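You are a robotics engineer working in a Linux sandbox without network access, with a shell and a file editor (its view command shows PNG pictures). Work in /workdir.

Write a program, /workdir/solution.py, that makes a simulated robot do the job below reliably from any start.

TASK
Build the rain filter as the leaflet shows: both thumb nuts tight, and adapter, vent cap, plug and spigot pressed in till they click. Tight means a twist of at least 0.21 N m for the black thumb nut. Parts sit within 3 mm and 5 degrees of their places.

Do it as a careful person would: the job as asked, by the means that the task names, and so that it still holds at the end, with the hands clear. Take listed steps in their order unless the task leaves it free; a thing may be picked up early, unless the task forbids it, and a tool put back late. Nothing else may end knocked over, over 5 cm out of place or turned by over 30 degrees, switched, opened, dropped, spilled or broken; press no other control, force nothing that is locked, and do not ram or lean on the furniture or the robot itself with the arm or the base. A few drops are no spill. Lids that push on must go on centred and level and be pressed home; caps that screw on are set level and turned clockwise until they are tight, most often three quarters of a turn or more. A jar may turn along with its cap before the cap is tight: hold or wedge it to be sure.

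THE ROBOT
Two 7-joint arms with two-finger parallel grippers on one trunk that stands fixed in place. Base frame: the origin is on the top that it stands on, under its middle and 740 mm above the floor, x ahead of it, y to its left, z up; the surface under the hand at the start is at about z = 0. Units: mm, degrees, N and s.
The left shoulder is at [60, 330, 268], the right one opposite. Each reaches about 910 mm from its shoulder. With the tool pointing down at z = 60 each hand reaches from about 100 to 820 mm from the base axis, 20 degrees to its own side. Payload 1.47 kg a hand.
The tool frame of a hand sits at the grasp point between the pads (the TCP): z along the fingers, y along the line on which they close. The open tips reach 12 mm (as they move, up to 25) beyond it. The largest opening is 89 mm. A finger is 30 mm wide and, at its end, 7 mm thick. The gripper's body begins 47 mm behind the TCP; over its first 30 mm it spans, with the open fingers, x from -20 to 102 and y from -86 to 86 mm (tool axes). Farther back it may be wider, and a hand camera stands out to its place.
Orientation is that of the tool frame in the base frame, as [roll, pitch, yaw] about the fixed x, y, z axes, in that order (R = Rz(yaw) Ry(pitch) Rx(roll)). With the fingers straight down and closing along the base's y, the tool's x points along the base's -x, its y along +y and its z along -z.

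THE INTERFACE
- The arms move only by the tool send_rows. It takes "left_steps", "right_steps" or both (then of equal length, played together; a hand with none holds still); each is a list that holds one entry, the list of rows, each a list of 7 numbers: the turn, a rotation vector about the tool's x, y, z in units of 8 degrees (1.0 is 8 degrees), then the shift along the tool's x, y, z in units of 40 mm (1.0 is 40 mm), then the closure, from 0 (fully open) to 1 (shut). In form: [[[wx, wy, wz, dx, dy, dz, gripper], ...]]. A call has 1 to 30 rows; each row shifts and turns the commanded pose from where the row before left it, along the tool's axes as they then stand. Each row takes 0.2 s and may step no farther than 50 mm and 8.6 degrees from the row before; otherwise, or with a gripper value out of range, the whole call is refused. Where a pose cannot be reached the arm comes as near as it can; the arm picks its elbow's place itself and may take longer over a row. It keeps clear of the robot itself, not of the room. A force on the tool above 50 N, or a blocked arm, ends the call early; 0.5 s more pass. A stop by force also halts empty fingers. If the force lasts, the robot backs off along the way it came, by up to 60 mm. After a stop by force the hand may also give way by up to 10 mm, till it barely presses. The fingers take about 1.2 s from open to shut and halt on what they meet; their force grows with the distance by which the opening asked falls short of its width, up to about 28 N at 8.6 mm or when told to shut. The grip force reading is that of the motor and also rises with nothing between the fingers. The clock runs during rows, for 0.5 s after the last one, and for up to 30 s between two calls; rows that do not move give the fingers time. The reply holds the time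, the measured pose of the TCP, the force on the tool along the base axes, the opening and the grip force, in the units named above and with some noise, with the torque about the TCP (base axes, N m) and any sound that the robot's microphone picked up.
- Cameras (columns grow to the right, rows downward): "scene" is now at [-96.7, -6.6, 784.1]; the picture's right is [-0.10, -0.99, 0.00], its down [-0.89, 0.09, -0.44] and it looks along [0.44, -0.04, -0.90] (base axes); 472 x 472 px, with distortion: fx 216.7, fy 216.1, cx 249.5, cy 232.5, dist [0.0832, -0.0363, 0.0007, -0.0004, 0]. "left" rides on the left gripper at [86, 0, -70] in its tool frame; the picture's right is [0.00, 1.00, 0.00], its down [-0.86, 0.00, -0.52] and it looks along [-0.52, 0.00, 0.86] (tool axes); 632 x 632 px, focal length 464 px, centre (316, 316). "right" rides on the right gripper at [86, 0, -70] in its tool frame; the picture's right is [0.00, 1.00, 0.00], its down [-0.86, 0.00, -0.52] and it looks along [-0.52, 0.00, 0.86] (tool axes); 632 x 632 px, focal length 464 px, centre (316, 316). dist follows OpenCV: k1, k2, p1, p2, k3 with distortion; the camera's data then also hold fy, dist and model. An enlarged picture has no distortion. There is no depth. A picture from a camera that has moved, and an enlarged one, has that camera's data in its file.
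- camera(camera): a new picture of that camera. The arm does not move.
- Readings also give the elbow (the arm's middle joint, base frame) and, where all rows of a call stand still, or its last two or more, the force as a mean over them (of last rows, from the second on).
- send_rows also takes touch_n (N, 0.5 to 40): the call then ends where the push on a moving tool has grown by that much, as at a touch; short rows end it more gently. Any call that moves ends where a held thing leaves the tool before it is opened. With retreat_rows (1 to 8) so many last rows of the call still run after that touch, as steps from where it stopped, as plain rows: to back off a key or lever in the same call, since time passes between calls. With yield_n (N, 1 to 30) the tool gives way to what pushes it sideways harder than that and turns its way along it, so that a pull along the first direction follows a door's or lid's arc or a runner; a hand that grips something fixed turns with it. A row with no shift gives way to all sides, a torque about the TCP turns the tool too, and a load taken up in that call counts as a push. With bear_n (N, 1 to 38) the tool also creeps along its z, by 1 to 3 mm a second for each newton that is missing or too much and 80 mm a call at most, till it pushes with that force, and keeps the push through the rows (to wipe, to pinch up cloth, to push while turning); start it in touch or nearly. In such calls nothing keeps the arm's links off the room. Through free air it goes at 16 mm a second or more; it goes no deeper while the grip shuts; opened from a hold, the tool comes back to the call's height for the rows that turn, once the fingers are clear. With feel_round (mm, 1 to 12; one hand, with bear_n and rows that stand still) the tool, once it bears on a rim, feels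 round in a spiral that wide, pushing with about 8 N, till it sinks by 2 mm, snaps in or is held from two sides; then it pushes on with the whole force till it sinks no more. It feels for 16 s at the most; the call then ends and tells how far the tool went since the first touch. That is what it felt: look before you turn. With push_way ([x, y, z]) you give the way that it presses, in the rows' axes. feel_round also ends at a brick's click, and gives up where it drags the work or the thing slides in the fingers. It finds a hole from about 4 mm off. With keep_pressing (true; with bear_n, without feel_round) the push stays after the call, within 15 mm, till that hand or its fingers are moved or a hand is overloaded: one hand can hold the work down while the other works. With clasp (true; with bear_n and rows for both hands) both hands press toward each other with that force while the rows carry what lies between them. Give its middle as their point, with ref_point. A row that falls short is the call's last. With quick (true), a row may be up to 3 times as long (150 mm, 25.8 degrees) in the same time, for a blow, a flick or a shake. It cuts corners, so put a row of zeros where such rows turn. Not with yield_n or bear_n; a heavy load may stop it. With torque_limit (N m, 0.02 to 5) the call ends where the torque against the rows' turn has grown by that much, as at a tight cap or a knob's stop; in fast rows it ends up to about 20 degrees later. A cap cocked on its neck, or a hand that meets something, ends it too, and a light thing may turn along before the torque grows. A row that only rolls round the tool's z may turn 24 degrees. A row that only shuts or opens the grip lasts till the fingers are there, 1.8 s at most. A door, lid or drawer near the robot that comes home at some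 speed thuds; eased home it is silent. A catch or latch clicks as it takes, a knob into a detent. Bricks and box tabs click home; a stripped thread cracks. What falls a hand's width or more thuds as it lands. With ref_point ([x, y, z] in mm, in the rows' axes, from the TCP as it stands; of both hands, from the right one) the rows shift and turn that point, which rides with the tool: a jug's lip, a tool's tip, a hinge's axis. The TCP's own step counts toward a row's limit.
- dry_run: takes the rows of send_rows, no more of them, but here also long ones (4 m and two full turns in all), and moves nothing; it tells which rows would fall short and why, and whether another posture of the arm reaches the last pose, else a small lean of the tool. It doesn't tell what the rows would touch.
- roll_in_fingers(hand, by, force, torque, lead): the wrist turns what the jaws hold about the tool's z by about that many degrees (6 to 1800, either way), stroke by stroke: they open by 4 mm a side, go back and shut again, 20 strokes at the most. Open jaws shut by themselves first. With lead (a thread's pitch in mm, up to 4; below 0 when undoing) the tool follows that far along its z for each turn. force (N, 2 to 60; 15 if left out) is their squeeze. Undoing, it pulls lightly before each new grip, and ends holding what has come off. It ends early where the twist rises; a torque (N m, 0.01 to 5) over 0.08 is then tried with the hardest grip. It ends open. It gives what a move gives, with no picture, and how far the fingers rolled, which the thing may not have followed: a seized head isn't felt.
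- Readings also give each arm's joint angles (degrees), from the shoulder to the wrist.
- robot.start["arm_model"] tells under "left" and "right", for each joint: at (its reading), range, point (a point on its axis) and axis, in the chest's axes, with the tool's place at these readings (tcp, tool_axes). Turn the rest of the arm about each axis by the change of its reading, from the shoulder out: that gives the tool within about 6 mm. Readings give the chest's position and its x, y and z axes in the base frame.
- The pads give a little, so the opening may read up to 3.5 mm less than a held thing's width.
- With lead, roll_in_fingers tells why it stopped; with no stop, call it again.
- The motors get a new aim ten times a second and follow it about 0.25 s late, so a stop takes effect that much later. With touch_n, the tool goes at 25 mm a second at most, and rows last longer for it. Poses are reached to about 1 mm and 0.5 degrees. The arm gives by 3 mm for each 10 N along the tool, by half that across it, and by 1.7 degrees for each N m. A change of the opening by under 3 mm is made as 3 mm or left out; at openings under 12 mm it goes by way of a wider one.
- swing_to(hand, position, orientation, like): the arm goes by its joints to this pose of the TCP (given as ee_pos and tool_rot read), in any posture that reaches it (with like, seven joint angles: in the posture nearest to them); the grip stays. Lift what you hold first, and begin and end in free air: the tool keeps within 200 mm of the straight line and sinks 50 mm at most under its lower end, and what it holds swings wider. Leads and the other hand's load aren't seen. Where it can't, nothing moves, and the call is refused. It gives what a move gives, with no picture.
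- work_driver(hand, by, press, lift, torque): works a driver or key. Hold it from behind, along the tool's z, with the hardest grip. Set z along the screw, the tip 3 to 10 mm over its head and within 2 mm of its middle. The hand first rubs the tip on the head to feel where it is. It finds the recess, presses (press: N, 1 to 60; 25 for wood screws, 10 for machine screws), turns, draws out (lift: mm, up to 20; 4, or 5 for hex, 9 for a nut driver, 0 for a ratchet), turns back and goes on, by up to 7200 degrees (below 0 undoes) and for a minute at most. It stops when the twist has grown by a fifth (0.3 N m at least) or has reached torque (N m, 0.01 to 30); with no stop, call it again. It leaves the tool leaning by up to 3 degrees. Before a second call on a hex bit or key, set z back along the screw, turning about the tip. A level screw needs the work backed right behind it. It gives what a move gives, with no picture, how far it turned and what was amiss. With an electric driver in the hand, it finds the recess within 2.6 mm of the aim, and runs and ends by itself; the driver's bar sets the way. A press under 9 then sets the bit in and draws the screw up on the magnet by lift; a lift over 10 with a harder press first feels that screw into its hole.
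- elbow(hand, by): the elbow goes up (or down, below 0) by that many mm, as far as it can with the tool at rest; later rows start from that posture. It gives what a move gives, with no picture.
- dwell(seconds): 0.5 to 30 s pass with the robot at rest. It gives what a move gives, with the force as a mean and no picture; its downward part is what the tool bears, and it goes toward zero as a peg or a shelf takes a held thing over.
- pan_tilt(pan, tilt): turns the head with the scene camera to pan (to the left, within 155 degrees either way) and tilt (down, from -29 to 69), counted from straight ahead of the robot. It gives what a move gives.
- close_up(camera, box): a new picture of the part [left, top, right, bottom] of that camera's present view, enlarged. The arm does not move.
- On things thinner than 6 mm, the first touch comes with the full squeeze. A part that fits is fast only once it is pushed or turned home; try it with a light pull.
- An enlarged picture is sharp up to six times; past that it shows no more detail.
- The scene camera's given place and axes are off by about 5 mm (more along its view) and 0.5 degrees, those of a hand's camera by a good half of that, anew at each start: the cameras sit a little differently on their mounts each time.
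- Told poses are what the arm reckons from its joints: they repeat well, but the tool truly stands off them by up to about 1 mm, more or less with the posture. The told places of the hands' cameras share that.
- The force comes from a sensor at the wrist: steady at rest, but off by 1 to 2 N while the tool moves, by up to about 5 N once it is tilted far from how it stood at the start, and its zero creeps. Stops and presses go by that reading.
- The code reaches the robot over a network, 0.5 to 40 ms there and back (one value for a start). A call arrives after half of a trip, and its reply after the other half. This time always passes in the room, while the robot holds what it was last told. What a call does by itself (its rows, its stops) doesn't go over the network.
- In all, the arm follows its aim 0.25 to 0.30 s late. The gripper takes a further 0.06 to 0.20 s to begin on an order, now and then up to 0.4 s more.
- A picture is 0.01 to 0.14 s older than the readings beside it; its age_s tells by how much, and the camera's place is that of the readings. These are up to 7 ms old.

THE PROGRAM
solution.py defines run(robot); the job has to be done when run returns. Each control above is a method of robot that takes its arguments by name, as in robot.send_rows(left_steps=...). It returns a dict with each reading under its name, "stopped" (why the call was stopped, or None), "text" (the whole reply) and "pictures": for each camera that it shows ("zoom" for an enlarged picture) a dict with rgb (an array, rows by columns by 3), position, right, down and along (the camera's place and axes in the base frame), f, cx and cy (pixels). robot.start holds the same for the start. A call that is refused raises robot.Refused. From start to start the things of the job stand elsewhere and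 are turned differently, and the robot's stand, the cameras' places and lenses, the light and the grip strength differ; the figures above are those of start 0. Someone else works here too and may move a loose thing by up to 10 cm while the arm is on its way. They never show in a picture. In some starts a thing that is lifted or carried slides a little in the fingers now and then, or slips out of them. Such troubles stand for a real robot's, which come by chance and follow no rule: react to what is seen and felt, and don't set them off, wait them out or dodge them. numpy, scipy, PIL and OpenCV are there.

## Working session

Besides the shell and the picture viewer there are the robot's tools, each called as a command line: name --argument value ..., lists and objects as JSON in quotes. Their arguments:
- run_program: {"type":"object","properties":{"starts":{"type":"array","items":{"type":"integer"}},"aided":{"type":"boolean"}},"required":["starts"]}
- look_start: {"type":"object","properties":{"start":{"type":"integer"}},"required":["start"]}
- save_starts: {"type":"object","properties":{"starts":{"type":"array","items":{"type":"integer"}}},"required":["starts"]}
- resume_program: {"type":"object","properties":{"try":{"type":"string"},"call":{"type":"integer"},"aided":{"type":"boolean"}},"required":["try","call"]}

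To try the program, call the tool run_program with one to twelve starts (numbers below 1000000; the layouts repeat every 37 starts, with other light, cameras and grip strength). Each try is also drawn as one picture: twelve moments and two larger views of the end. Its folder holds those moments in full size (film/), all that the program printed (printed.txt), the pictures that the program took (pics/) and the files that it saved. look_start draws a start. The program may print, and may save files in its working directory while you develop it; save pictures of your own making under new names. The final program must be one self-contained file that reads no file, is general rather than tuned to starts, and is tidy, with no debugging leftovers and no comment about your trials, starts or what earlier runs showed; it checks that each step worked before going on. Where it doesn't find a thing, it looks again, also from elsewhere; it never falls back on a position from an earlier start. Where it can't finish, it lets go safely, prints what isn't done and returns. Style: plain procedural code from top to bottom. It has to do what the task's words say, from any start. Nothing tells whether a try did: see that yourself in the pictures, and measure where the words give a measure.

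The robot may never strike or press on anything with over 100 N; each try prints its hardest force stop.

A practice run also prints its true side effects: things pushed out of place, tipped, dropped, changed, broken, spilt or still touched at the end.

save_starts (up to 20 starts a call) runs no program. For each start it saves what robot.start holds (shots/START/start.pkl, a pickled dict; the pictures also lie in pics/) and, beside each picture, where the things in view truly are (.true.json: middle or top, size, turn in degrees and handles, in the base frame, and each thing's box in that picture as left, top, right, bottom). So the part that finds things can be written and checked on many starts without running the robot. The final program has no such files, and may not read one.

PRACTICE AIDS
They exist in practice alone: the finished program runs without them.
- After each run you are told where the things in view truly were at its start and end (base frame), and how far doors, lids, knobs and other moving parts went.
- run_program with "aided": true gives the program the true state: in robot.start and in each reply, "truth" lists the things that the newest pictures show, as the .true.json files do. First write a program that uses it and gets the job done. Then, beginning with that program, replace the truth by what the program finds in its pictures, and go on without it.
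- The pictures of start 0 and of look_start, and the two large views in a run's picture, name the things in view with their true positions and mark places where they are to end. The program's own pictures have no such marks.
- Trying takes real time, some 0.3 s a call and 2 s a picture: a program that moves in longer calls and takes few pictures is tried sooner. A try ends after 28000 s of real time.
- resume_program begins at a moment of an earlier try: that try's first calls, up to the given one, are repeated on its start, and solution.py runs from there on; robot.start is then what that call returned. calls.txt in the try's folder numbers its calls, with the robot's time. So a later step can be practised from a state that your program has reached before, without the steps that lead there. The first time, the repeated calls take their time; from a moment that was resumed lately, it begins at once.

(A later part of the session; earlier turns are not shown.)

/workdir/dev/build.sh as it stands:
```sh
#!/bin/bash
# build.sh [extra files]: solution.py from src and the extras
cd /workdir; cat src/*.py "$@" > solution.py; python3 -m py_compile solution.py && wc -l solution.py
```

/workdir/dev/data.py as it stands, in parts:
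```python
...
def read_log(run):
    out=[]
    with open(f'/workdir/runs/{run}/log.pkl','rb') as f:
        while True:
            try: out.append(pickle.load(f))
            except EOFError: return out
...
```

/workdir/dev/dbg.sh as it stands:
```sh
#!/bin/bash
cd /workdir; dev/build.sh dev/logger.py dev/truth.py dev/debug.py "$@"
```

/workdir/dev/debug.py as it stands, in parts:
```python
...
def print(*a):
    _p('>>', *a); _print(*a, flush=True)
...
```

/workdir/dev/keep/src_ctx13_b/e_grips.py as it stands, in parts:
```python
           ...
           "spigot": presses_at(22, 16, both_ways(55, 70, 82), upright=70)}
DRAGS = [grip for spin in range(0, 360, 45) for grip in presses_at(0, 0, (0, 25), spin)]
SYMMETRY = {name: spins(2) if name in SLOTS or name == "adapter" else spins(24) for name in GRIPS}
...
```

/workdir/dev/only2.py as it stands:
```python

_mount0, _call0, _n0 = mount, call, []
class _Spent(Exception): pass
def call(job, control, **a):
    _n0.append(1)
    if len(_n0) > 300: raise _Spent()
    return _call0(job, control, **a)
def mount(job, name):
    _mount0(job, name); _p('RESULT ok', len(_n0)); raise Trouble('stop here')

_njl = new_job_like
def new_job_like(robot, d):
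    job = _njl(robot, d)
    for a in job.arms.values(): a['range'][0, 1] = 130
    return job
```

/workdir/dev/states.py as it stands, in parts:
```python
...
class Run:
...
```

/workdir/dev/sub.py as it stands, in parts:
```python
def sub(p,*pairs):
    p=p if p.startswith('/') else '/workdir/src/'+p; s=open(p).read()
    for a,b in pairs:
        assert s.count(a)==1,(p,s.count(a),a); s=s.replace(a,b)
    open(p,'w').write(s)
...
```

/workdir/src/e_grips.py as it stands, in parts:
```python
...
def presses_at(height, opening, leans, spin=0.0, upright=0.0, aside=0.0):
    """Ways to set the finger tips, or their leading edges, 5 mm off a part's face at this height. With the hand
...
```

```bash
cd /workdir && cp dev/keep/src_ctx13_b/e_grips.py src/ && cp dev/keep/src_ctx13_b/i_steps.py src/ && cat > /tmp/e.py <<'EOF'
exec(open('/workdir/dev/sub.py').read())
sub('e_grips.py',('presses_at(0, 0, (0, 25), spin)','presses_at(0, 0, (0, 25, 45, 60), spin)'))
EOF
python3 /tmp/e.py; diff -r src dev/keep/src_ctx13_b; sed -n '/MOUNT second nut/,+18p' runs/046_start185/debug.txt | cut -c1-160; sed -i 's/> 300/> 130/' dev/only2.py; python3 - <<'EOF'
exec(open('/workdir/dev/states.py').read())
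R=Run('046_start185')
print([k for k in R.states if isinstance(k,int) and 600<k<645])
EOF
```

```text
diff -r src/c_arm.py dev/keep/src_ctx13_b/c_arm.py
35d34
<     arm["range"][0, 1] = 130  # farther inward, the trunk is in the way
diff -r src/e_grips.py dev/keep/src_ctx13_b/e_grips.py
68c68
< DRAGS = [grip for spin in range(0, 360, 45) for grip in presses_at(0, 0, (0, 25, 45, 60), spin)]
---
> DRAGS = [grip for spin in range(0, 360, 45) for grip in presses_at(0, 0, (0, 25), spin)]
[597 1028s] == MOUNT second nut
[597 1028s]   plan second nut left lean 12 span 29.4 open 51 cost 5.7 staged False 0.5s
[610 1052s]   find second nut n=1 0.48 0.1s at [190.5 -84.8   8. ] err [0.5 0.2 0. ] tilt 0/0
[614 1056s]   find second nut n=2 0.49 0.3s at [190.4 -84.9   8. ] err [0.4 0.1 0. ] tilt 0/0
[619 1062s]   feel short -0.5 F [-1.   0.7  1.5] 
[622 1065s]   took w=29.2 at [180.7 -75.9  78. ] err [-0.3  0.1 -0. ] tilt 0/0
[623 1066s] DROP second nut from [179.6 -76.6  78.6]
[626 1070s]   !! put: forced drop
[626 1070s] >> second nut: forced drop
[627 1072s]   search second nut
[641 1088s]   find second nut n=4 0.47 7.0s at [ 193.4 -168.5    7.4]
[641 1088s]   no plan 11.0s
[641 1088s]   drag second nut
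[641 1088s]   !! drag: no hand reaches it
[641 1088s] >> second nut: no hand reaches it
[641 1088s]   search second nut
[654 1122s]   find second nut n=4 0.54 8.7s at [ 193.1 -168.4    8. ]
[654 1122s]   no plan 13.5s
[654 1122s]   drag second nut
[610, 614, 621, 631, 634, 637, 641, 644]
```

```bash
cd /workdir && OMP_NUM_THREADS=1 python3 dev/mkresume.py 046_start185 631 dev/only2.py 'second nut'
```

```text
2114 solution.py
resume 046_start185 at call 631
```

resume_program --try "046_start185" --call 631 --aided true

```text
start 185: the program crashed; ended at 1345 s after 130 calls; force stops 0; side effects: filter nut is still touched; picture: runs/048_start185/film.png
truly, at the start (base frame, mm): weir plate middle [365.0, 200.0, 44.0], turned -90.0 degrees; coarse screen middle [365.0, 158.0, 44.0], turned -90.0 degrees; fine screen middle [365.0, 242.0, 44.0], turned -90.0 degrees; leaf basket middle [116.0, -92.0, 36.0], turned 15.0 degrees; float ball middle [392.0, -269.0, 26.0], turned -138.0 degrees; filter lid middle [390.0, -60.0, 64.0], turned -90.0 degrees; black thumb nut middle [510.0, -348.0, 8.0], turned 134.0 degrees; black thumb nut middle [190.0, -85.0, 8.0], turned -107.0 degrees; downspout adapter middle [127.0, 223.0, 22.0], turned -59.0 degrees; vent cap middle [45.0, -172.0, 10.0], turned -71.0 degrees; drain plug middle [241.0, -292.0, 25.0], turned -90.0 degrees; hose spigot middle [307.0, -318.0, 21.0], turned -68.0 degrees; filter leaflet middle [607.0, -22.0, 133.0], turned -81.0 degrees; cracked roller middle [245.0, -550.0, 20.0], turned -90.0 degrees; brass thumb nut middle [250.0, -685.0, 113.0], turned -90.0 degrees; steel roller middle [250.0, -685.0, 78.0], turned 90.0 degrees
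truly, at the end (base frame, mm): coarse screen middle [140.0, 98.0, 3.0], turned -19.0 degrees; leaf basket middle [259.0, 11.0, 56.0], turned 28.0 degrees; filter lid middle [260.0, -61.0, 109.0], turned -90.0 degrees; black thumb nut middle [260.0, 78.0, 115.0], turned -167.0 degrees; black thumb nut middle [124.0, -19.0, 116.0], turned 0.0 degrees; downspout adapter middle [228.0, 208.0, 22.0], turned -173.0 degrees; vent cap middle [45.0, -172.0, 10.0], turned -71.0 degrees; drain plug middle [241.0, -292.0, 25.0], turned -90.0 degrees; hose spigot middle [307.0, -318.0, 21.0], turned -68.0 degrees
exception, another exception occurred:

Traceback (most recent call last):
  File "solution.py", line 617, in swing
    reply = call(job, "swing_to", hand=hand, position=pose[:3, 3].tolist(), like=angles.tolist(),
  File "solution.py", line 2106, in call
    return _call0(job, control, **a)
  File "solution.py", line 466, in call
    raise Trouble(f"{control} was refused: {refusal}")
<run_path>.Trouble: swing_to was refused: it found no way there; nothing moved

During handling of the above exception, another exception occurred:

Traceback (most recent call last):
  File "solution.py", line 2082, in run
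    try: _run(Logged(robot))
         ~~~~^^^^^^^^^^^^^^^
  File "solution.py", line 2095, in _run
    _go(job)
    ~~~^^^^^
  File "solution.py", line 2089, in _go
    for name in list(SEATS)[list(SEATS).index('second nut'):]: mount(job, name)
                                                               ~~~~~^^^^^^^^^^^
  File "solution.py", line 2108, in mount
    _mount0(job, name); _p('RESULT ok', len(_n0)); raise Trouble('stop here')
    ~~~~~~~^^^^^^^^^^^
  File "solution.py", line 2051, in g
    try: r = f(*a, **k)
             ~^^^^^^^^^
  File "solution.py", line 1912, in mount
    put(job, seat_of(job, name))
    ~~~^^^^^^^^^^^^^^^^^^^^^^^^^
  File "solution.py", line 2051, in g
    try: r = f(*a, **k)
             ~^^^^^^^^^
  File "solution.py", line 1633, in put
    travel(job, option.lifted)
    ~~~~~~^^^^^^^^^^^^^^^^^^^^
  File "solution.py", line 634, in travel
    swing(job, angles)
    ~~~~~^^^^^^^^^^^^^
  File "solution.py", line 621, in swing
    glide(job, stop)
    ~~~~~^^^^^^^^^^^
  File "solution.py", line 678, in glide
    if attempt < 4 and send(job, [*rows, STILL]) and (job.held or "left the tool" not in job.now["stopped"]):
                       ~~~~^^^^^^^^^^^^^^^^^^^^^
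  File "solution.py", line 655, in send
    return bool(call(job, "send_rows", **{hand + "_steps": [steps]}, **options)["stopped"])
                ~~~~^^^^^^^^^^^^^^^^^^^^^^^^^^^^^^^^^^^^^^^^^^^^^^^^^^^^^^^^^^^
  File "solution.py", line 2105, in call
    if len(_n0) > 130: raise _Spent()
                       ^^^^^^^^^^^^^^
<run_path>._Spent
```

```bash
cd /workdir; cut -c1-200 runs/048_start185/debug.txt | head -45;  python3 - <<'EOF'
exec(open('/workdir/dev/states.py').read())
log=read_log('048_start185')
for n,name,a,r in log[-16:]:
        h='left' if (a.get('hand')=='left' or 'left_steps' in a) else 'right'
        print(n,name,h,r.get(h+'_ee_pos'),r.get(h+'_joint angles'),r.get(h+'_grip_width'),str(r.get('stopped') or r.get('refused') or '')[:100])
EOF
```

```text
[631 1076s] == MOUNT second nut
[631 1076s]   search second nut
[643 1089s]   find second nut n=4 0.50 6.5s at [ 193.4 -168.5    8. ]
[643 1089s]   no plan 9.8s
[643 1089s]   drag second nut
[650 1121s]   feel short 10.5 F [-1.1  0.6  1.8] 
[652 1125s]   search second nut
[666 1145s]   find second nut n=4 0.55 6.0s at [ 160.7 -188.     8. ]
[666 1145s]   plan second nut left lean 160 span 29.4 open 51 cost 16.9 staged True 96.3s
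[672 1183s]   find second nut n=1 0.54 0.1s at [ 160.7 -188.1    8. ]
[674 1184s]   find second nut n=2 0.54 0.3s at [ 160.9 -188.1    8. ]
[676 1188s]   feel short -0.2 F [-0.9  0.5  1.7] 
[679 1191s]   took w=29.2 at [ 161.3 -187.6   78.6] err [ 0.3  0.4 -0.4] tilt 180/180
[682 1194s]   hold 0.48/0.49 at [ 159.4 -121.2   62.5] err [ 0.4  0.8 -0.5] tilt 180/179
[684 1196s]   hold 0.48/0.48 at [ 159.4 -121.2   40. ] err [ 0.4 -0.2  0. ] tilt 180/179
[686 1200s]   feel short 4.1 F [-1.3  0.6  2.3] 
[688 1203s]   plan second nut right lean 115 span 29.4 open 51 cost 25.1 staged True 22.4s
[705 1266s]   find second nut n=1 0.63 0.1s at [ 159.  -121.9    8. ]
[707 1267s]   find second nut n=2 0.63 0.3s at [ 159.2 -122.     8. ]
[712 1273s]   feel short 0.0 F [-1.3  0.2  0.3] 
[715 1276s]   took w=30.0 at [ 159.7 -122.    78. ] err [-0.3 -0.  -0. ] tilt 179/180
[722 1286s]   hold 0.40/0.40 at [159.6 -21.5  68.9] err [ 0.6 -0.5  0.9] tilt 90/91
[727 1291s]   hold 0.37/0.37 at [160.4 -22.   45.8] err [ 0.4 -1.   0.8] tilt 90/91
[733 1299s]   feel short 4.9 F [-1.7  0.4  0.5] 
[735 1302s]   plan second nut left lean 80 span 29.4 open 51 cost 21.9 staged False 4.5s
[748 1331s]   find second nut n=1 0.67 0.1s at [156.2 -21.9  14.5] err [ 0.2  1.1 -0.5] tilt 90/90
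[750 1332s]   find second nut n=2 0.60 0.3s at [156.1 -21.9  14.5] err [ 0.1  1.1 -0.5] tilt 90/90
[755 1338s]   feel short 1.5 F [-2.8  0.8  5.1] 
[758 1342s]   took w=29.2 at [155.8 -22.1  85.2] err [-0.2  0.9  0.2] tilt 90/90
[761 1345s] >> Traceback (most recent call last):
  File "solution.py", line 464, in call
    reply = getattr(job.robot, control)(**arguments)
  File "solution.py", line 1988, in f
    try: r=getattr(s._r,name)(**a)
           ~~~~~~~~~~~~~~~~~~^^^^^
           ~~~~~~~~~~~~^^
Refused: it found no way there; nothing moved

During handling of the above exception, another exception occurred:

Traceback (most recent call last):
746 swing_to left [132.0, -56.1, 86.7] [87.4, 15.9, 2.9, 122.0, -21.9, 68.6, 46.0] 41.1 
747 send_rows left [132.1, -56.4, 86.8] [87.3, 16.0, 2.9, 122.0, -21.9, 68.6, 46.0] 51.1 
748 camera right None None None 
749 send_rows left [141.2, -43.3, 56.5] [86.5, 17.8, 2.3, 125.6, -23.7, 63.5, 48.0] 51.1 
750 camera right None None None 
751 send_rows left [140.9, -43.7, 57.4] [86.3, 17.6, 2.4, 125.6, -23.3, 63.5, 47.4] 51.1 
752 send_rows left [140.9, -43.7, 57.2] [86.3, 17.6, 2.4, 125.6, -23.3, 63.5, 47.4] 51.1 
753 send_rows left [140.1, -43.2, 56.1] [86.4, 18.0, 2.4, 125.3, -23.3, 63.9, 47.9] 51.1 
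754 send_rows left [140.1, -42.9, 57.0] [86.4, 17.9, 2.4, 125.3, -23.3, 64.0, 47.8] 51.1 
755 send_rows left [148.8, -34.4, 36.9] [85.5, 18.9, 1.9, 128.1, -25.1, 59.4, 48.3] 51.1 
756 send_rows left [149.8, -34.0, 35.6] [85.4, 19.1, 1.8, 128.0, -25.0, 59.4, 48.3] 29.2 
757 camera right None None None 
758 send_rows left [148.9, -34.0, 106.2] [84.8, 10.1, 3.3, 126.5, -22.5, 69.2, 44.2] 29.2 
759 swing_to left None None None it found no way there; nothing moved
760 send_rows left [141.6, -26.4, 117.2] [79.1, 9.7, 3.4, 123.4, -9.6, 73.3, 22.0] 29.2 
761 send_rows left [128.6, -31.4, 137.1] [73.2, 9.8, 3.6, 119.7, 3.7, 78.4, -1.1] 29.2 
```

```bash
cd /workdir && awk 'length>120' src/*.py; dev/build.sh && cp solution.py dev/keep/solution_049.py && cp -r src dev/keep/src_ctx14 && md5sum solution.py && python3 -m pyflakes solution.py 2>&1 | head; grep -n "open(\|pickle\|truth\|import" solution.py
```

```text
1976 solution.py
00d78498852f098ddeece3d8aa90600a  solution.py
python3.13: No module named pyflakes
6:from itertools import product
7:from types import SimpleNamespace
9:import cv2
10:import numpy as np
11:from numpy.linalg import inv as inverse
12:from scipy import ndimage
13:from scipy.sparse.csgraph import dijkstra
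14:from scipy.spatial.transform import Rotation
```

run_program --starts '[221,222,223,224,225,226,227,228,229,230,231,232]'

```text
start 221: the program ran to its end; ended at 920 s after 616 calls; force stops 0; side effects: none; picture: runs/049_start221/film.png
truly, at the start (base frame, mm): weir plate middle [365.0, 150.0, 44.0], turned -90.0 degrees; coarse screen middle [365.0, 108.0, 44.0], turned -90.0 degrees; fine screen middle [365.0, 192.0, 44.0], turned -90.0 degrees; leaf basket middle [238.0, 146.0, 36.0], turned -104.0 degrees; float ball middle [255.0, -293.0, 19.0], turned -85.0 degrees; filter lid middle [390.0, -110.0, 64.0], turned -90.0 degrees; black thumb nut middle [450.0, -294.0, 8.0], turned -29.0 degrees; black thumb nut middle [160.0, -56.0, 8.0], turned -124.0 degrees; downspout adapter middle [139.0, 106.0, 22.0], turned -50.0 degrees; vent cap middle [335.0, -255.0, 10.0], turned 20.0 degrees; drain plug middle [291.0, -369.0, 21.0], turned -104.0 degrees; hose spigot middle [233.0, -414.0, 25.0], turned -90.0 degrees; filter leaflet middle [632.0, -110.0, 133.0], turned -92.0 degrees
truly, at the end (base frame, mm): leaf basket middle [260.0, -38.0, 56.0], turned -121.0 degrees; filter lid middle [260.0, -111.0, 109.0], turned -90.0 degrees; black thumb nut middle [260.0, -248.0, 108.0], turned -54.0 degrees; black thumb nut middle [260.0, 28.0, 108.0], turned -53.0 degrees; downspout adapter middle [260.0, -39.0, 124.0], turned -90.0 degrees; vent cap middle [260.0, -193.0, 110.0], turned -10.0 degrees; drain plug middle [194.0, -38.0, 42.0], turned -90.0 degrees; hose spigot middle [185.0, -192.0, 60.0], turned -90.0 degrees
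the rain filter is built

start 222: the program ran to its end; ended at 944 s after 627 calls; force stops 0; side effects: none; picture: runs/049_start222/film.png
truly, at the start (base frame, mm): weir plate middle [365.0, 200.0, 44.0], turned -90.0 degrees; coarse screen middle [365.0, 158.0, 44.0], turned -90.0 degrees; fine screen middle [365.0, 242.0, 44.0], turned -90.0 degrees; leaf basket middle [116.0, -92.0, 36.0], turned 15.0 degrees; float ball middle [392.0, -269.0, 26.0], turned -138.0 degrees; filter lid middle [390.0, -60.0, 64.0], turned -90.0 degrees; black thumb nut middle [510.0, -348.0, 8.0], turned 134.0 degrees; black thumb nut middle [190.0, -85.0, 8.0], turned -107.0 degrees; downspout adapter middle [127.0, 223.0, 22.0], turned -59.0 degrees; vent cap middle [45.0, -172.0, 10.0], turned -71.0 degrees; drain plug middle [241.0, -292.0, 25.0], turned -90.0 degrees; hose spigot middle [307.0, -318.0, 21.0], turned -68.0 degrees; brass thumb nut middle [250.0, -685.0, 113.0], turned -90.0 degrees; tie bar middle [250.0, -770.0, 99.0], turned -90.0 degrees; steel roller middle [250.0, -685.0, 78.0], turned 90.0 degrees; steel roller middle [250.0, -770.0, 78.0], turned 90.0 degrees
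truly, at the end (base frame, mm): leaf basket middle [260.0, 11.0, 56.0], turned 30.0 degrees; filter lid middle [260.0, -61.0, 109.0], turned -90.0 degrees; black thumb nut middle [260.0, 78.0, 108.0], turned 178.0 degrees; black thumb nut middle [260.0, -198.0, 108.0], turned -39.0 degrees; downspout adapter middle [260.0, 11.0, 124.0], turned 90.0 degrees; vent cap middle [260.0, -143.0, 110.0], turned 5.0 degrees; drain plug middle [194.0, 12.0, 42.0], turned 90.0 degrees; hose spigot middle [185.0, -142.0, 60.0], turned -90.0 degrees
fine screen: it has slid in the fingers
plug: the left arm was stopped: stopped (left hand): the held thing left the tool; the commanded pose is now the measured one
the rain filter is built

start 223: the program ran to its end; ended at 969 s after 643 calls; force stops 0; side effects: none; picture: runs/049_start223/film.png
truly, at the start (base frame, mm): weir plate middle [365.0, 200.0, 44.0], turned -90.0 degrees; coarse screen middle [365.0, 158.0, 44.0], turned -90.0 degrees; fine screen middle [365.0, 242.0, 44.0], turned -90.0 degrees; leaf basket middle [480.0, 164.0, 36.0], turned -95.0 degrees; float ball middle [155.0, -102.0, 18.0], turned -101.0 degrees; filter lid middle [390.0, -60.0, 64.0], turned -90.0 degrees; black thumb nut middle [399.0, -388.0, 16.0], turned 156.0 degrees; black thumb nut middle [286.0, -457.0, 8.0], turned -120.0 degrees; downspout adapter middle [78.0, 146.0, 22.0], turned -172.0 degrees; vent cap middle [476.0, -191.0, 10.0], turned -128.0 degrees; drain plug middle [254.0, -335.0, 21.0], turned 102.0 degrees; hose spigot middle [233.0, -364.0, 25.0], turned -90.0 degrees; filter leaflet middle [632.0, -60.0, 133.0], turned -90.0 degrees
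truly, at the end (base frame, mm): leaf basket middle [260.0, 12.0, 56.0], turned -78.0 degrees; filter lid middle [259.0, -61.0, 109.0], turned -90.0 degrees; black thumb nut middle [260.0, -198.0, 108.0], turned 177.0 degrees; black thumb nut middle [260.0, 78.0, 108.0], turned -47.0 degrees; downspout adapter middle [260.0, 11.0, 124.0], turned -90.0 degrees; vent cap middle [259.0, -143.0, 110.0], turned -138.0 degrees; drain plug middle [194.0, 12.0, 42.0], turned 90.0 degrees; hose spigot middle [185.0, -142.0, 60.0], turned -90.0 degrees
spigot: it lies otherwise than it seemed to
spigot: it does not show in the fingers as it should
spigot: it lies otherwise than it seemed to
the rain filter is built

start 224: the program ran to its end; ended at 918 s after 577 calls; force stops 0; side effects: none; picture: runs/049_start224/film.png
truly, at the start (base frame, mm): weir plate middle [365.0, 100.0, 44.0], turned -90.0 degrees; coarse screen middle [365.0, 58.0, 44.0], turned -90.0 degrees; fine screen middle [365.0, 142.0, 44.0], turned -90.0 degrees; leaf basket middle [173.0, -32.0, 36.0], turned 4.0 degrees; float ball middle [453.0, -347.0, 18.0], turned -110.0 degrees; filter lid middle [390.0, -160.0, 64.0], turned -90.0 degrees; black thumb nut middle [133.0, -112.0, 8.0], turned 147.0 degrees; black thumb nut middle [469.0, -270.0, 8.0], turned 16.0 degrees; downspout adapter middle [121.0, 140.0, 22.0], turned -57.0 degrees; vent cap middle [347.0, -408.0, 18.0], turned 179.0 degrees; drain plug middle [291.0, -403.0, 21.0], turned -88.0 degrees; filter leaflet middle [631.0, -75.0, 133.0], turned -95.0 degrees
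truly, at the end (base frame, mm): leaf basket middle [260.0, -88.0, 56.0], turned -41.0 degrees; filter lid middle [260.0, -161.0, 109.0], turned -90.0 degrees; black thumb nut middle [260.0, -298.0, 108.0], turned 107.0 degrees; black thumb nut middle [260.0, -22.0, 108.0], turned 88.0 degrees; downspout adapter middle [260.0, -89.0, 124.0], turned -90.0 degrees; vent cap middle [260.0, -243.0, 110.0], turned 178.0 degrees; drain plug middle [194.0, -88.0, 42.0], turned -90.0 degrees; hose spigot middle [185.0, -242.0, 60.0], turned -90.0 degrees
lid: it has slid in the fingers
adapter: it lies otherwise than it seemed to
the rain filter is built

start 225: the program ran to its end; ended at 994 s after 674 calls; force stops 0; side effects: none; picture: runs/049_start225/film.png
truly, at the start (base frame, mm): weir plate middle [365.0, 200.0, 44.0], turned -90.0 degrees; coarse screen middle [365.0, 158.0, 44.0], turned -90.0 degrees; fine screen middle [365.0, 242.0, 44.0], turned -90.0 degrees; leaf basket middle [245.0, 186.0, 36.0], turned -49.0 degrees; float ball middle [404.0, -346.0, 26.0], turned 54.0 degrees; filter lid middle [390.0, -60.0, 64.0], turned -90.0 degrees; black thumb nut middle [485.0, -14.0, 8.0], turned -40.0 degrees; black thumb nut middle [31.0, -163.0, 8.0], turned -15.0 degrees; downspout adapter middle [13.0, 120.0, 22.0], turned 59.0 degrees; vent cap middle [207.0, -409.0, 14.0], turned -78.0 degrees; drain plug middle [311.0, -334.0, 21.0], turned -92.0 degrees; hose spigot middle [233.0, -364.0, 25.0], turned -90.0 degrees; filter leaflet middle [630.0, -22.0, 133.0], turned -92.0 degrees
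truly, at the end (base frame, mm): leaf basket middle [261.0, 13.0, 56.0], turned -63.0 degrees; filter lid middle [260.0, -60.0, 109.0], turned -90.0 degrees; black thumb nut middle [260.0, 78.0, 108.0], turned -67.0 degrees; black thumb nut middle [260.0, -198.0, 108.0], turned 7.0 degrees; downspout adapter middle [260.0, 12.0, 124.0], turned 90.0 degrees; vent cap middle [260.0, -142.0, 110.0], turned 51.0 degrees; drain plug middle [194.0, 12.0, 42.0], turned -90.0 degrees; hose spigot middle [185.0, -142.0, 60.0], turned -90.0 degrees
weir plate: it has slid in the fingers
weir plate: it has slid in the fingers
coarse screen: it has slid in the fingers
plug: it does not show in the fingers as it should
the rain filter is built

start 226: the program ran to its end; ended at 857 s after 580 calls; force stops 0; side effects: none; picture: runs/049_start226/film.png
truly, at the start (base frame, mm): weir plate middle [365.0, 300.0, 44.0], turned -90.0 degrees; coarse screen middle [365.0, 258.0, 44.0], turned -90.0 degrees; fine screen middle [365.0, 342.0, 44.0], turned -90.0 degrees; leaf basket middle [259.0, 266.0, 36.0], turned -168.0 degrees; float ball middle [186.0, -332.0, 18.0], turned -27.0 degrees; filter lid middle [390.0, 40.0, 64.0], turned -90.0 degrees; black thumb nut middle [133.0, -148.0, 8.0], turned -55.0 degrees; black thumb nut middle [196.0, -128.0, 8.0], turned 40.0 degrees; downspout adapter middle [36.0, 151.0, 22.0], turned 55.0 degrees; vent cap middle [449.0, -109.0, 10.0], turned 25.0 degrees; drain plug middle [267.0, -215.0, 21.0], turned -113.0 degrees; hose spigot middle [342.0, -216.0, 21.0], turned -75.0 degrees; filter leaflet middle [611.0, -28.0, 133.0], turned -90.0 degrees; folded crew t-shirt middle [358.0, 588.0, 29.0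], turned -89.0 degrees; folded crew t-shirt middle [365.0, 591.0, 9.0], turned -91.0 degrees
truly, at the end (base frame, mm): leaf basket middle [260.0, 112.0, 56.0], turned 176.0 degrees; filter lid middle [260.0, 39.0, 109.0], turned -90.0 degrees; black thumb nut middle [260.0, -98.0, 108.0], turned -62.0 degrees; black thumb nut middle [260.0, 178.0, 108.0], turned 103.0 degrees; downspout adapter middle [260.0, 111.0, 124.0], turned -90.0 degrees; vent cap middle [260.0, -43.0, 110.0], turned 11.0 degrees; drain plug middle [194.0, 112.0, 42.0], turned -90.0 degrees; hose spigot middle [185.0, -42.0, 60.0], turned -90.0 degrees
the rain filter is built

start 227: the program ran to its end; ended at 963 s after 649 calls; force stops 0; side effects: none; picture: runs/049_start227/film.png
truly, at the start (base frame, mm): weir plate middle [365.0, 200.0, 44.0], turned -90.0 degrees; coarse screen middle [365.0, 158.0, 44.0], turned -90.0 degrees; fine screen middle [365.0, 242.0, 44.0], turned -90.0 degrees; leaf basket middle [103.0, 151.0, 36.0], turned 51.0 degrees; float ball middle [177.0, -227.0, 18.0], turned 172.0 degrees; filter lid middle [390.0, -60.0, 64.0], turned -90.0 degrees; black thumb nut middle [149.0, -147.0, 8.0], turned -138.0 degrees; black thumb nut middle [345.0, -459.0, 8.0], turned -24.0 degrees; downspout adapter middle [256.0, 248.0, 22.0], turned -159.0 degrees; vent cap middle [452.0, -238.0, 10.0], turned -128.0 degrees; drain plug middle [271.0, -313.0, 21.0], turned -87.0 degrees; hose spigot middle [233.0, -364.0, 25.0], turned -90.0 degrees; filter leaflet middle [617.0, -153.0, 133.0], turned -92.0 degrees
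truly, at the end (base frame, mm): leaf basket middle [261.0, 13.0, 56.0], turned 52.0 degrees; filter lid middle [259.0, -61.0, 109.0], turned -90.0 degrees; black thumb nut middle [260.0, -198.0, 108.0], turned -100.0 degrees; black thumb nut middle [260.0, 78.0, 108.0], turned 50.0 degrees; downspout adapter middle [260.0, 11.0, 124.0], turned 90.0 degrees; vent cap middle [259.0, -143.0, 110.0], turned -123.0 degrees; drain plug middle [194.0, 12.0, 42.0], turned -90.0 degrees; hose spigot middle [185.0, -142.0, 60.0], turned -90.0 degrees
vent cap: the fingers did not close on it
vent cap: it is not where it was
the rain filter is built

start 228: the program ran to its end; ended at 1646 s after 961 calls; force stops 0; side effects: filter plug on the floor; picture: runs/049_start228/film.png
truly, at the start (base frame, mm): weir plate middle [365.0, 100.0, 44.0], turned -90.0 degrees; coarse screen middle [365.0, 58.0, 44.0], turned -90.0 degrees; fine screen middle [365.0, 142.0, 44.0], turned -90.0 degrees; leaf basket middle [259.0, 71.0, 36.0], turned 92.0 degrees; float ball middle [438.0, -359.0, 18.0], turned 44.0 degrees; filter lid middle [390.0, -160.0, 64.0], turned -90.0 degrees; black thumb nut middle [121.0, -101.0, 8.0], turned 7.0 degrees; black thumb nut middle [151.0, -216.0, 8.0], turned 32.0 degrees; downspout adapter middle [137.0, 125.0, 22.0], turned -81.0 degrees; drain plug middle [256.0, -419.0, 21.0], turned -89.0 degrees; filter leaflet middle [619.0, -277.0, 133.0], turned -89.0 degrees
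truly, at the end (base frame, mm): leaf basket middle [259.0, -88.0, 56.0], turned 93.0 degrees; filter lid middle [260.0, -161.0, 109.0], turned -90.0 degrees; black thumb nut middle [260.0, -298.0, 108.0], turned -33.0 degrees; black thumb nut middle [260.0, -22.0, 108.0], turned 16.0 degrees; downspout adapter middle [260.0, -89.0, 124.0], turned -90.0 degrees; vent cap middle [260.0, -243.0, 110.0], turned 71.0 degrees; drain plug middle [-462.0, 25.0, -722.0], turned 164.0 degrees; hose spigot middle [233.0, -464.0, 25.0], turned -90.0 degrees
weir plate: it has slid in the fingers
plug: the fingers met something on the way to it
plug: the right arm was stopped: stopped (right hand): the held thing left the tool; the commanded pose is now the measured one
plug: it is nowhere to be seen
plug: it is nowhere to be seen
giving up: the plug could not be fitted
not done: plug, spigot

start 229: the program ran to its end; ended at 971 s after 639 calls; force stops 0; side effects: none; picture: runs/049_start229/film.png
truly, at the start (base frame, mm): weir plate middle [365.0, 100.0, 44.0], turned -90.0 degrees; coarse screen middle [365.0, 58.0, 44.0], turned -90.0 degrees; fine screen middle [365.0, 142.0, 44.0], turned -90.0 degrees; leaf basket middle [144.0, 148.0, 36.0], turned 142.0 degrees; float ball middle [455.0, -367.0, 18.0], turned 169.0 degrees; filter lid middle [390.0, -160.0, 64.0], turned -90.0 degrees; black thumb nut middle [357.0, -311.0, 8.0], turned -13.0 degrees; black thumb nut middle [491.0, -488.0, 8.0], turned 61.0 degrees; downspout adapter middle [200.0, -15.0, 22.0], turned 123.0 degrees; vent cap middle [150.0, -187.0, 10.0], turned 156.0 degrees; drain plug middle [263.0, -440.0, 21.0], turned 81.0 degrees; hose spigot middle [233.0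, -464.0, 25.0], turned -90.0 degrees; filter leaflet middle [594.0, -84.0, 133.0], turned -81.0 degrees
truly, at the end (base frame, mm): leaf basket middle [260.0, -87.0, 56.0], turned 127.0 degrees; filter lid middle [260.0, -161.0, 109.0], turned -90.0 degrees; black thumb nut middle [260.0, -298.0, 108.0], turned -7.0 degrees; black thumb nut middle [260.0, -22.0, 108.0], turned 120.0 degrees; downspout adapter middle [260.0, -89.0, 124.0], turned 90.0 degrees; vent cap middle [260.0, -243.0, 110.0], turned -115.0 degrees; drain plug middle [194.0, -88.0, 42.0], turned 90.0 degrees; hose spigot middle [185.0, -242.0, 60.0], turned -90.0 degrees
the rain filter is built

start 230: the program ran to its end; ended at 866 s after 575 calls; force stops 0; side effects: none; picture: runs/049_start230/film.png
truly, at the start (base frame, mm): weir plate middle [365.0, 300.0, 44.0], turned -90.0 degrees; coarse screen middle [365.0, 258.0, 44.0], turned -90.0 degrees; fine screen middle [365.0, 342.0, 44.0], turned -90.0 degrees; leaf basket middle [132.0, 210.0, 36.0], turned 100.0 degrees; float ball middle [451.0, -276.0, 18.0], turned -93.0 degrees; filter lid middle [390.0, 40.0, 64.0], turned -90.0 degrees; black thumb nut middle [480.0, -112.0, 8.0], turned 62.0 degrees; black thumb nut middle [492.0, 25.0, 8.0], turned 40.0 degrees; downspout adapter middle [396.0, 200.0, 22.0], turned 175.0 degrees; vent cap middle [280.0, -380.0, 10.0], turned 112.0 degrees; drain plug middle [329.0, -210.0, 21.0], turned -64.0 degrees; hose spigot middle [349.0, -266.0, 21.0], turned -95.0 degrees; filter leaflet middle [643.0, 77.0, 133.0], turned -89.0 degrees
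truly, at the end (base frame, mm): leaf basket middle [260.0, 111.0, 56.0], turned 86.0 degrees; filter lid middle [260.0, 39.0, 109.0], turned -90.0 degrees; black thumb nut middle [260.0, 178.0, 108.0], turned 47.0 degrees; black thumb nut middle [260.0, -98.0, 108.0], turned -27.0 degrees; downspout adapter middle [260.0, 111.0, 124.0], turned -90.0 degrees; vent cap middle [261.0, -43.0, 110.0], turned 127.0 degrees; drain plug middle [194.0, 112.0, 42.0], turned -90.0 degrees; hose spigot middle [185.0, -42.0, 60.0], turned -90.0 degrees
the rain filter is built

start 231: the program ran to its end; ended at 919 s after 614 calls; force stops 0; side effects: none; picture: runs/049_start231/film.png
truly, at the start (base frame, mm): weir plate middle [365.0, 300.0, 44.0], turned -90.0 degrees; coarse screen middle [365.0, 258.0, 44.0], turned -90.0 degrees; fine screen middle [365.0, 342.0, 44.0], turned -90.0 degrees; leaf basket middle [152.0, 150.0, 36.0], turned -57.0 degrees; float ball middle [170.0, 50.0, 18.0], turned 65.0 degrees; filter lid middle [390.0, 40.0, 64.0], turned -90.0 degrees; black thumb nut middle [356.0, -349.0, 8.0], turned 82.0 degrees; black thumb nut middle [438.0, -321.0, 8.0], turned 98.0 degrees; downspout adapter middle [479.0, 346.0, 22.0], turned -2.0 degrees; vent cap middle [346.0, -92.0, 10.0], turned 62.0 degrees; drain plug middle [297.0, -215.0, 21.0], turned -73.0 degrees; hose spigot middle [233.0, -264.0, 25.0], turned -90.0 degrees; filter leaflet middle [593.0, 37.0, 133.0], turned -96.0 degrees
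truly, at the end (base frame, mm): leaf basket middle [260.0, 112.0, 56.0], turned -73.0 degrees; filter lid middle [261.0, 39.0, 109.0], turned -90.0 degrees; black thumb nut middle [260.0, -98.0, 108.0], turned 83.0 degrees; black thumb nut middle [260.0, 178.0, 108.0], turned 160.0 degrees; downspout adapter middle [260.0, 111.0, 124.0], turned 90.0 degrees; vent cap middle [261.0, -43.0, 110.0], turned 66.0 degrees; drain plug middle [194.0, 112.0, 42.0], turned -90.0 degrees; hose spigot middle [185.0, -42.0, 60.0], turned -90.0 degrees
adapter: it has slid in the fingers
the rain filter is built

start 232: the program ran to its end; ended at 990 s after 673 calls; force stops 0; side effects: none; picture: runs/049_start232/film.png
truly, at the start (base frame, mm): weir plate middle [365.0, 200.0, 44.0], turned -90.0 degrees; coarse screen middle [365.0, 158.0, 44.0], turned -90.0 degrees; fine screen middle [365.0, 242.0, 44.0], turned -90.0 degrees; leaf basket middle [121.0, 147.0, 36.0], turned -41.0 degrees; float ball middle [171.0, -225.0, 18.0], turned 12.0 degrees; filter lid middle [390.0, -60.0, 64.0], turned -90.0 degrees; black thumb nut middle [471.0, -348.0, 8.0], turned -99.0 degrees; downspout adapter middle [487.0, 135.0, 22.0], turned -165.0 degrees; vent cap middle [360.0, -365.0, 18.0], turned -85.0 degrees; drain plug middle [298.0, -352.0, 21.0], turned 85.0 degrees; hose spigot middle [235.0, -341.0, 21.0], turned -83.0 degrees; filter leaflet middle [644.0, -60.0, 133.0], turned -90.0 degrees; roller leaflet middle [584.0, -770.0, 133.0], turned -90.0 degrees
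truly, at the end (base frame, mm): leaf basket middle [260.0, 13.0, 56.0], turned -56.0 degrees; filter lid middle [260.0, -59.0, 109.0], turned -90.0 degrees; black thumb nut middle [260.0, 78.0, 108.0], turned -90.0 degrees; black thumb nut middle [260.0, -198.0, 108.0], turned -113.0 degrees; downspout adapter middle [260.0, 13.0, 124.0], turned -90.0 degrees; vent cap middle [260.0, -141.0, 110.0], turned -39.0 degrees; drain plug middle [194.0, 12.0, 42.0], turned 90.0 degrees; hose spigot middle [185.0, -142.0, 60.0], turned -90.0 degrees
lid: the hand was stopped: stopped in row 5 (left hand): the held thing left the tool; the commanded pose is now the measured one
the rain filter is built
```

```bash
cd /workdir; head -3 runs/049_start228/calls.txt; grep -n "left the tool" runs/049_start228/calls.txt | cut -c1-300; cat dev/inside.py | head -30; python3 dev/inside.py /tmp/in.png 049_start221:-110 049_start222:-60 049_start223:-60 049_start224:-160 049_start225:-60 049_start226:40 049_start227:-60 049_start228:-160 049_start229:-160 049_start230:40 049_start231:40 049_start232:-60
```

```text
1 2.8 s swing_to
2 5.2 s swing_to
3 7.7 s swing_to
"""inside.py OUT RUN...: for each try, the last picture that shows the open housing with ball and plates, with the seats drawn in."""
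import sys, glob, json, os
import numpy as np, cv2
Y0 = {}
def cam(j):
    return np.array(j['position']), np.array([j['right'], j['down'], j['along']]), j['f'], np.array([j['cx'], j['cy']])
def proj(c, p):
    l = (np.atleast_2d(p) - c[0]) @ c[1].T
    return l[:, :2] / l[:, 2:] * c[2] + c[3] - 0.5, l[:, 2]
tiles = []
for arg in sys.argv[2:]:
    run, y0 = arg.split(':'); y0 = float(y0)
    best = None
    for f in sorted(glob.glob(f'runs/{run}/pics/*.json')):
        j = json.load(open(f))
        if 'scene' in f or 'position' not in j: continue
        c = cam(j); img = cv2.imread(f[:-5] + '.png') if os.path.exists(f[:-5] + '.png') else cv2.imread(f[:-5] + '.jpg')
        def col(p):
            px, z = proj(c, p); x, y = px[0]
            if z[0] < 10 or not (4 < x < 627 and 4 < y < 627): return None
            return np.median(img[int(y) - 3:int(y) + 4, int(x) - 3:int(x) + 4].reshape(-1, 3), 0)[::-1] + 8.
        blue = [col([260 + dx, y0 - 40, 92]) for dx in (-25, 0, 25)]
        yellow = [col([260 + dx, y0 - 10, 92]) for dx in (-25, 0, 25)]
        if any(b is not None and b[2] > 1.6 * b[0] for b in blue) and any(b is not None and b[1] > 1.6 * b[2] for b in yellow) and c[0][2] < 330:
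            sc = sum(b is not None and b[2] > 1.5 * b[0] for b in blue) + sum(b is not None and b[1] > 1.5 * b[2] for b in yellow)
            if not best or sc >= best[0] - 1: best = (sc, f, c, img)
    if not best:
        print(run, 'none'); continue
    sc, f, c, img = best; print(run, f, sc)
    for y in (20, -10, -40):
049_start221 none
049_start222 runs/049_start222/pics/253_left.json 6
049_start223 runs/049_start223/pics/259_left.json 6
049_start224 runs/049_start224/pics/259_left.json 6
049_start225 runs/049_start225/pics/273_right.json 6
049_start226 runs/049_start226/pics/237_left.json 5
049_start227 runs/049_start227/pics/251_left.json 6
049_start228 runs/049_start228/pics/277_left.json 6
049_start229 runs/049_start229/pics/267_left.json 6
049_start230 runs/049_start230/pics/260_left.json 6
049_start231 none
049_start232 runs/049_start232/pics/272_left.json 6
```

View /workdir/runs/049_start228/film.png

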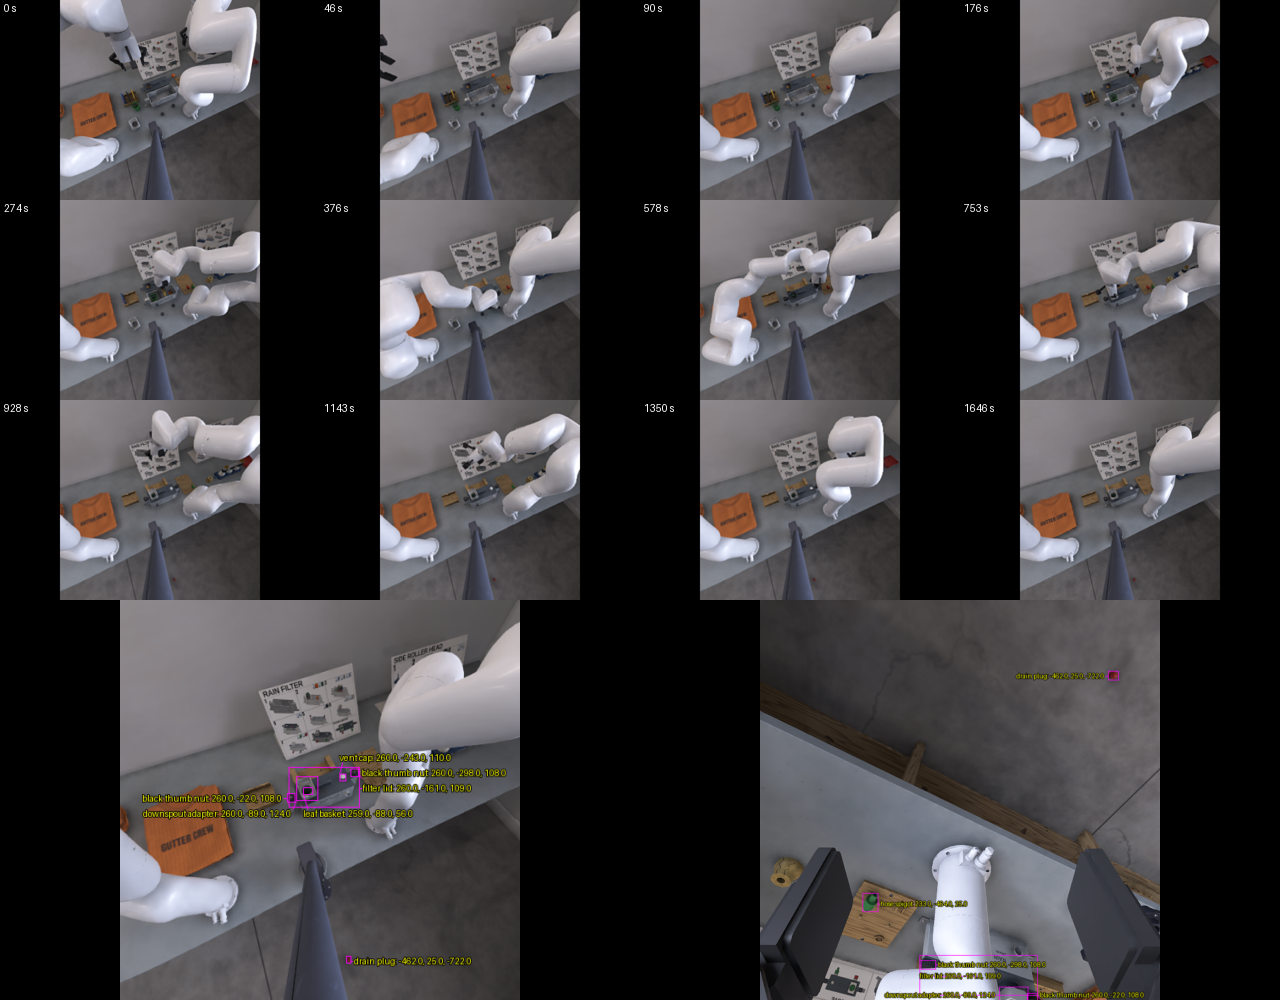

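```bash
cd /workdir && ls runs/049_start228/; ls runs/049_start228/pics | sed -n '/^5[3-9][0-9]/p' | grep png | tr '\n' ' '; sed -n 540,600p runs/049_start228/calls.txt | tr '\n' ';'; cat dev/clean.py; cat dev/pics.py
```

```text
calls.txt
film
film.png
pics
printed.txt
solution.py
537_right.png 542_right.png 563_right.png 565_right.png 572_right.png 576_right.png 578_right.png 593_right.png 595_right.png 540 802.7 s swing_to;541 804.6 s swing_to;542 805.8 s send_rows;543 805.9 s camera;544 807.1 s send_rows;545 807.1 s camera;546 808.3 s send_rows;547 809.2 s send_rows;548 810.1 s send_rows;549 811.1 s send_rows;550 812.7 s send_rows;551 814.0 s send_rows;552 824.1 s swing_to;553 824.9 s send_rows;554 824.9 s camera;555 826.1 s send_rows;556 826.1 s camera;557 827.3 s send_rows;558 828.2 s send_rows;559 829.2 s send_rows;560 830.1 s send_rows;561 832.5 s send_rows;562 834.1 s send_rows;563 834.1 s camera;564 835.8 s send_rows;565 837.6 s swing_to;566 840.0 s swing_to;567 841.7 s send_rows;568 842.6 s send_rows;569 843.6 s send_rows;570 844.5 s send_rows;571 844.5 s camera;572 845.7 s send_rows;573 845.7 s camera;574 846.9 s send_rows;575 850.2 s send_rows;576 851.3 s send_rows;577 852.8 s send_rows;578 857.0 s swing_to;579 857.9 s send_rows;580 857.9 s camera;581 859.1 s send_rows;582 860.1 s send_rows;583 860.1 s camera;584 861.2 s send_rows;585 862.2 s send_rows;586 863.1 s send_rows;587 864.0 s send_rows;588 866.4 s send_rows;589 867.7 s send_rows;590 867.7 s camera;591 869.3 s send_rows;592 873.0 s swing_to;593 874.6 s send_rows;594 876.7 s swing_to;595 878.5 s send_rows;596 878.5 s camera;597 880.7 s swing_to;598 881.4 s send_rows;599 881.5 s camera;600 884.3 s swing_to;exec(open('/workdir/dev/data.py').read())
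np.set_printoptions(precision=1,suppress=True,linewidth=170)
class Clean:
    """A try of the clean build, from its pictures alone."""
    def __init__(s, run):
        k = int(run.split('start')[1]); start = start_of(k)
        s.files = {int(os.path.basename(f).split('_')[0]): f for f in glob.glob(f'/workdir/runs/{run}/pics/*.png') if not os.path.basename(f).startswith('000_')}
        s.job = job = new_job(SimpleNamespace(start=start)); s.told = dict(job.mounts)
        for hand in HANDS:
            ns = sorted(n for n, f in s.files.items() if hand in f)[:3]
            sights = [(picture_from(shot_of(s.files[n]), job.mounts[hand], []), pad_shape(w), finger_shape(w)[1::4]) for n, w in zip(ns, (15, 50, OPEN))]
            rough = fit(sights, frame(), (3, 3, 4, 0.3, 0.3, 0.3), 36)[0]
            fits = [fit(sights, shift(*rough[:2, 3], along), (2, 2, 2, 0.3, 0.3, 0.3), 16) for along in range(-15, 16, 3)]
            pose, share = max(fits, key=lambda found: found[1]); job.mounts[hand] = inverse(pose) @ job.mounts[hand]
        s.first = [sorted(n for n, f in s.files.items() if hand in f)[i] for hand in HANDS for i in (3, 4)]
    def pic(s, n, opening=OPEN):
        shot = shot_of(s.files[n]); hand = 'left' if 'left' in s.files[n] else 'right'
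        at = camera_pose(shot) @ inverse(s.told[hand])
        p = picture_from(shot, at @ s.job.mounts[hand], placed(finger_shape(opening), at)); p.shot = shot; return p
    def survey(s):
        job = s.job; pics = [s.pic(n) for n in s.first]; job.places['anything'] = frame()
        assert find_fixture(job, 'housing', pics, shift(290), (120, 600))
        for name, (middle, reach) in SURROUNDINGS.items(): assert find_fixture(job, name, pics, job.places['housing'] @ middle, reach), name
        del job.places['anything']
        job.places['stand'] = shift(z=-STAND_TOP) @ job.places['lid']; job.places['neighbours'] = job.places['verge'] = job.places['housing']
        return job
    def seat_before(s, part):
        for name in list(SEATS)[:list(SEATS).index(part)]:
            s.job.places[name] = place_of(s.job, name) @ shift(z=-NUT_TRAVEL * (name in NUTS)); s.job.seated.append(name)
def clean_job(run, part):
    f = f'/tmp/clean_{run}.pkl'
    if not os.path.exists(f):
        C = Clean(run); C.survey(); C.job.robot = None; pickle.dump(C, open(f, 'wb'))
    C = pickle.load(open(f, 'rb')); C.seat_before(part); return C
import sys, glob, json
for f in sorted(glob.glob(f'/workdir/runs/{sys.argv[1]}/pics/*.json'), key=lambda f: int(f.split('/')[-1].split('_')[0])):
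    n = int(f.split('/')[-1].split('_')[0])
    if int(sys.argv[2]) <= n <= int(sys.argv[3]):
        j = json.load(open(f)); print(f.split('/')[-1][:-5], [round(v) for v in j['position']], [round(v, 2) for v in j['along']])
```

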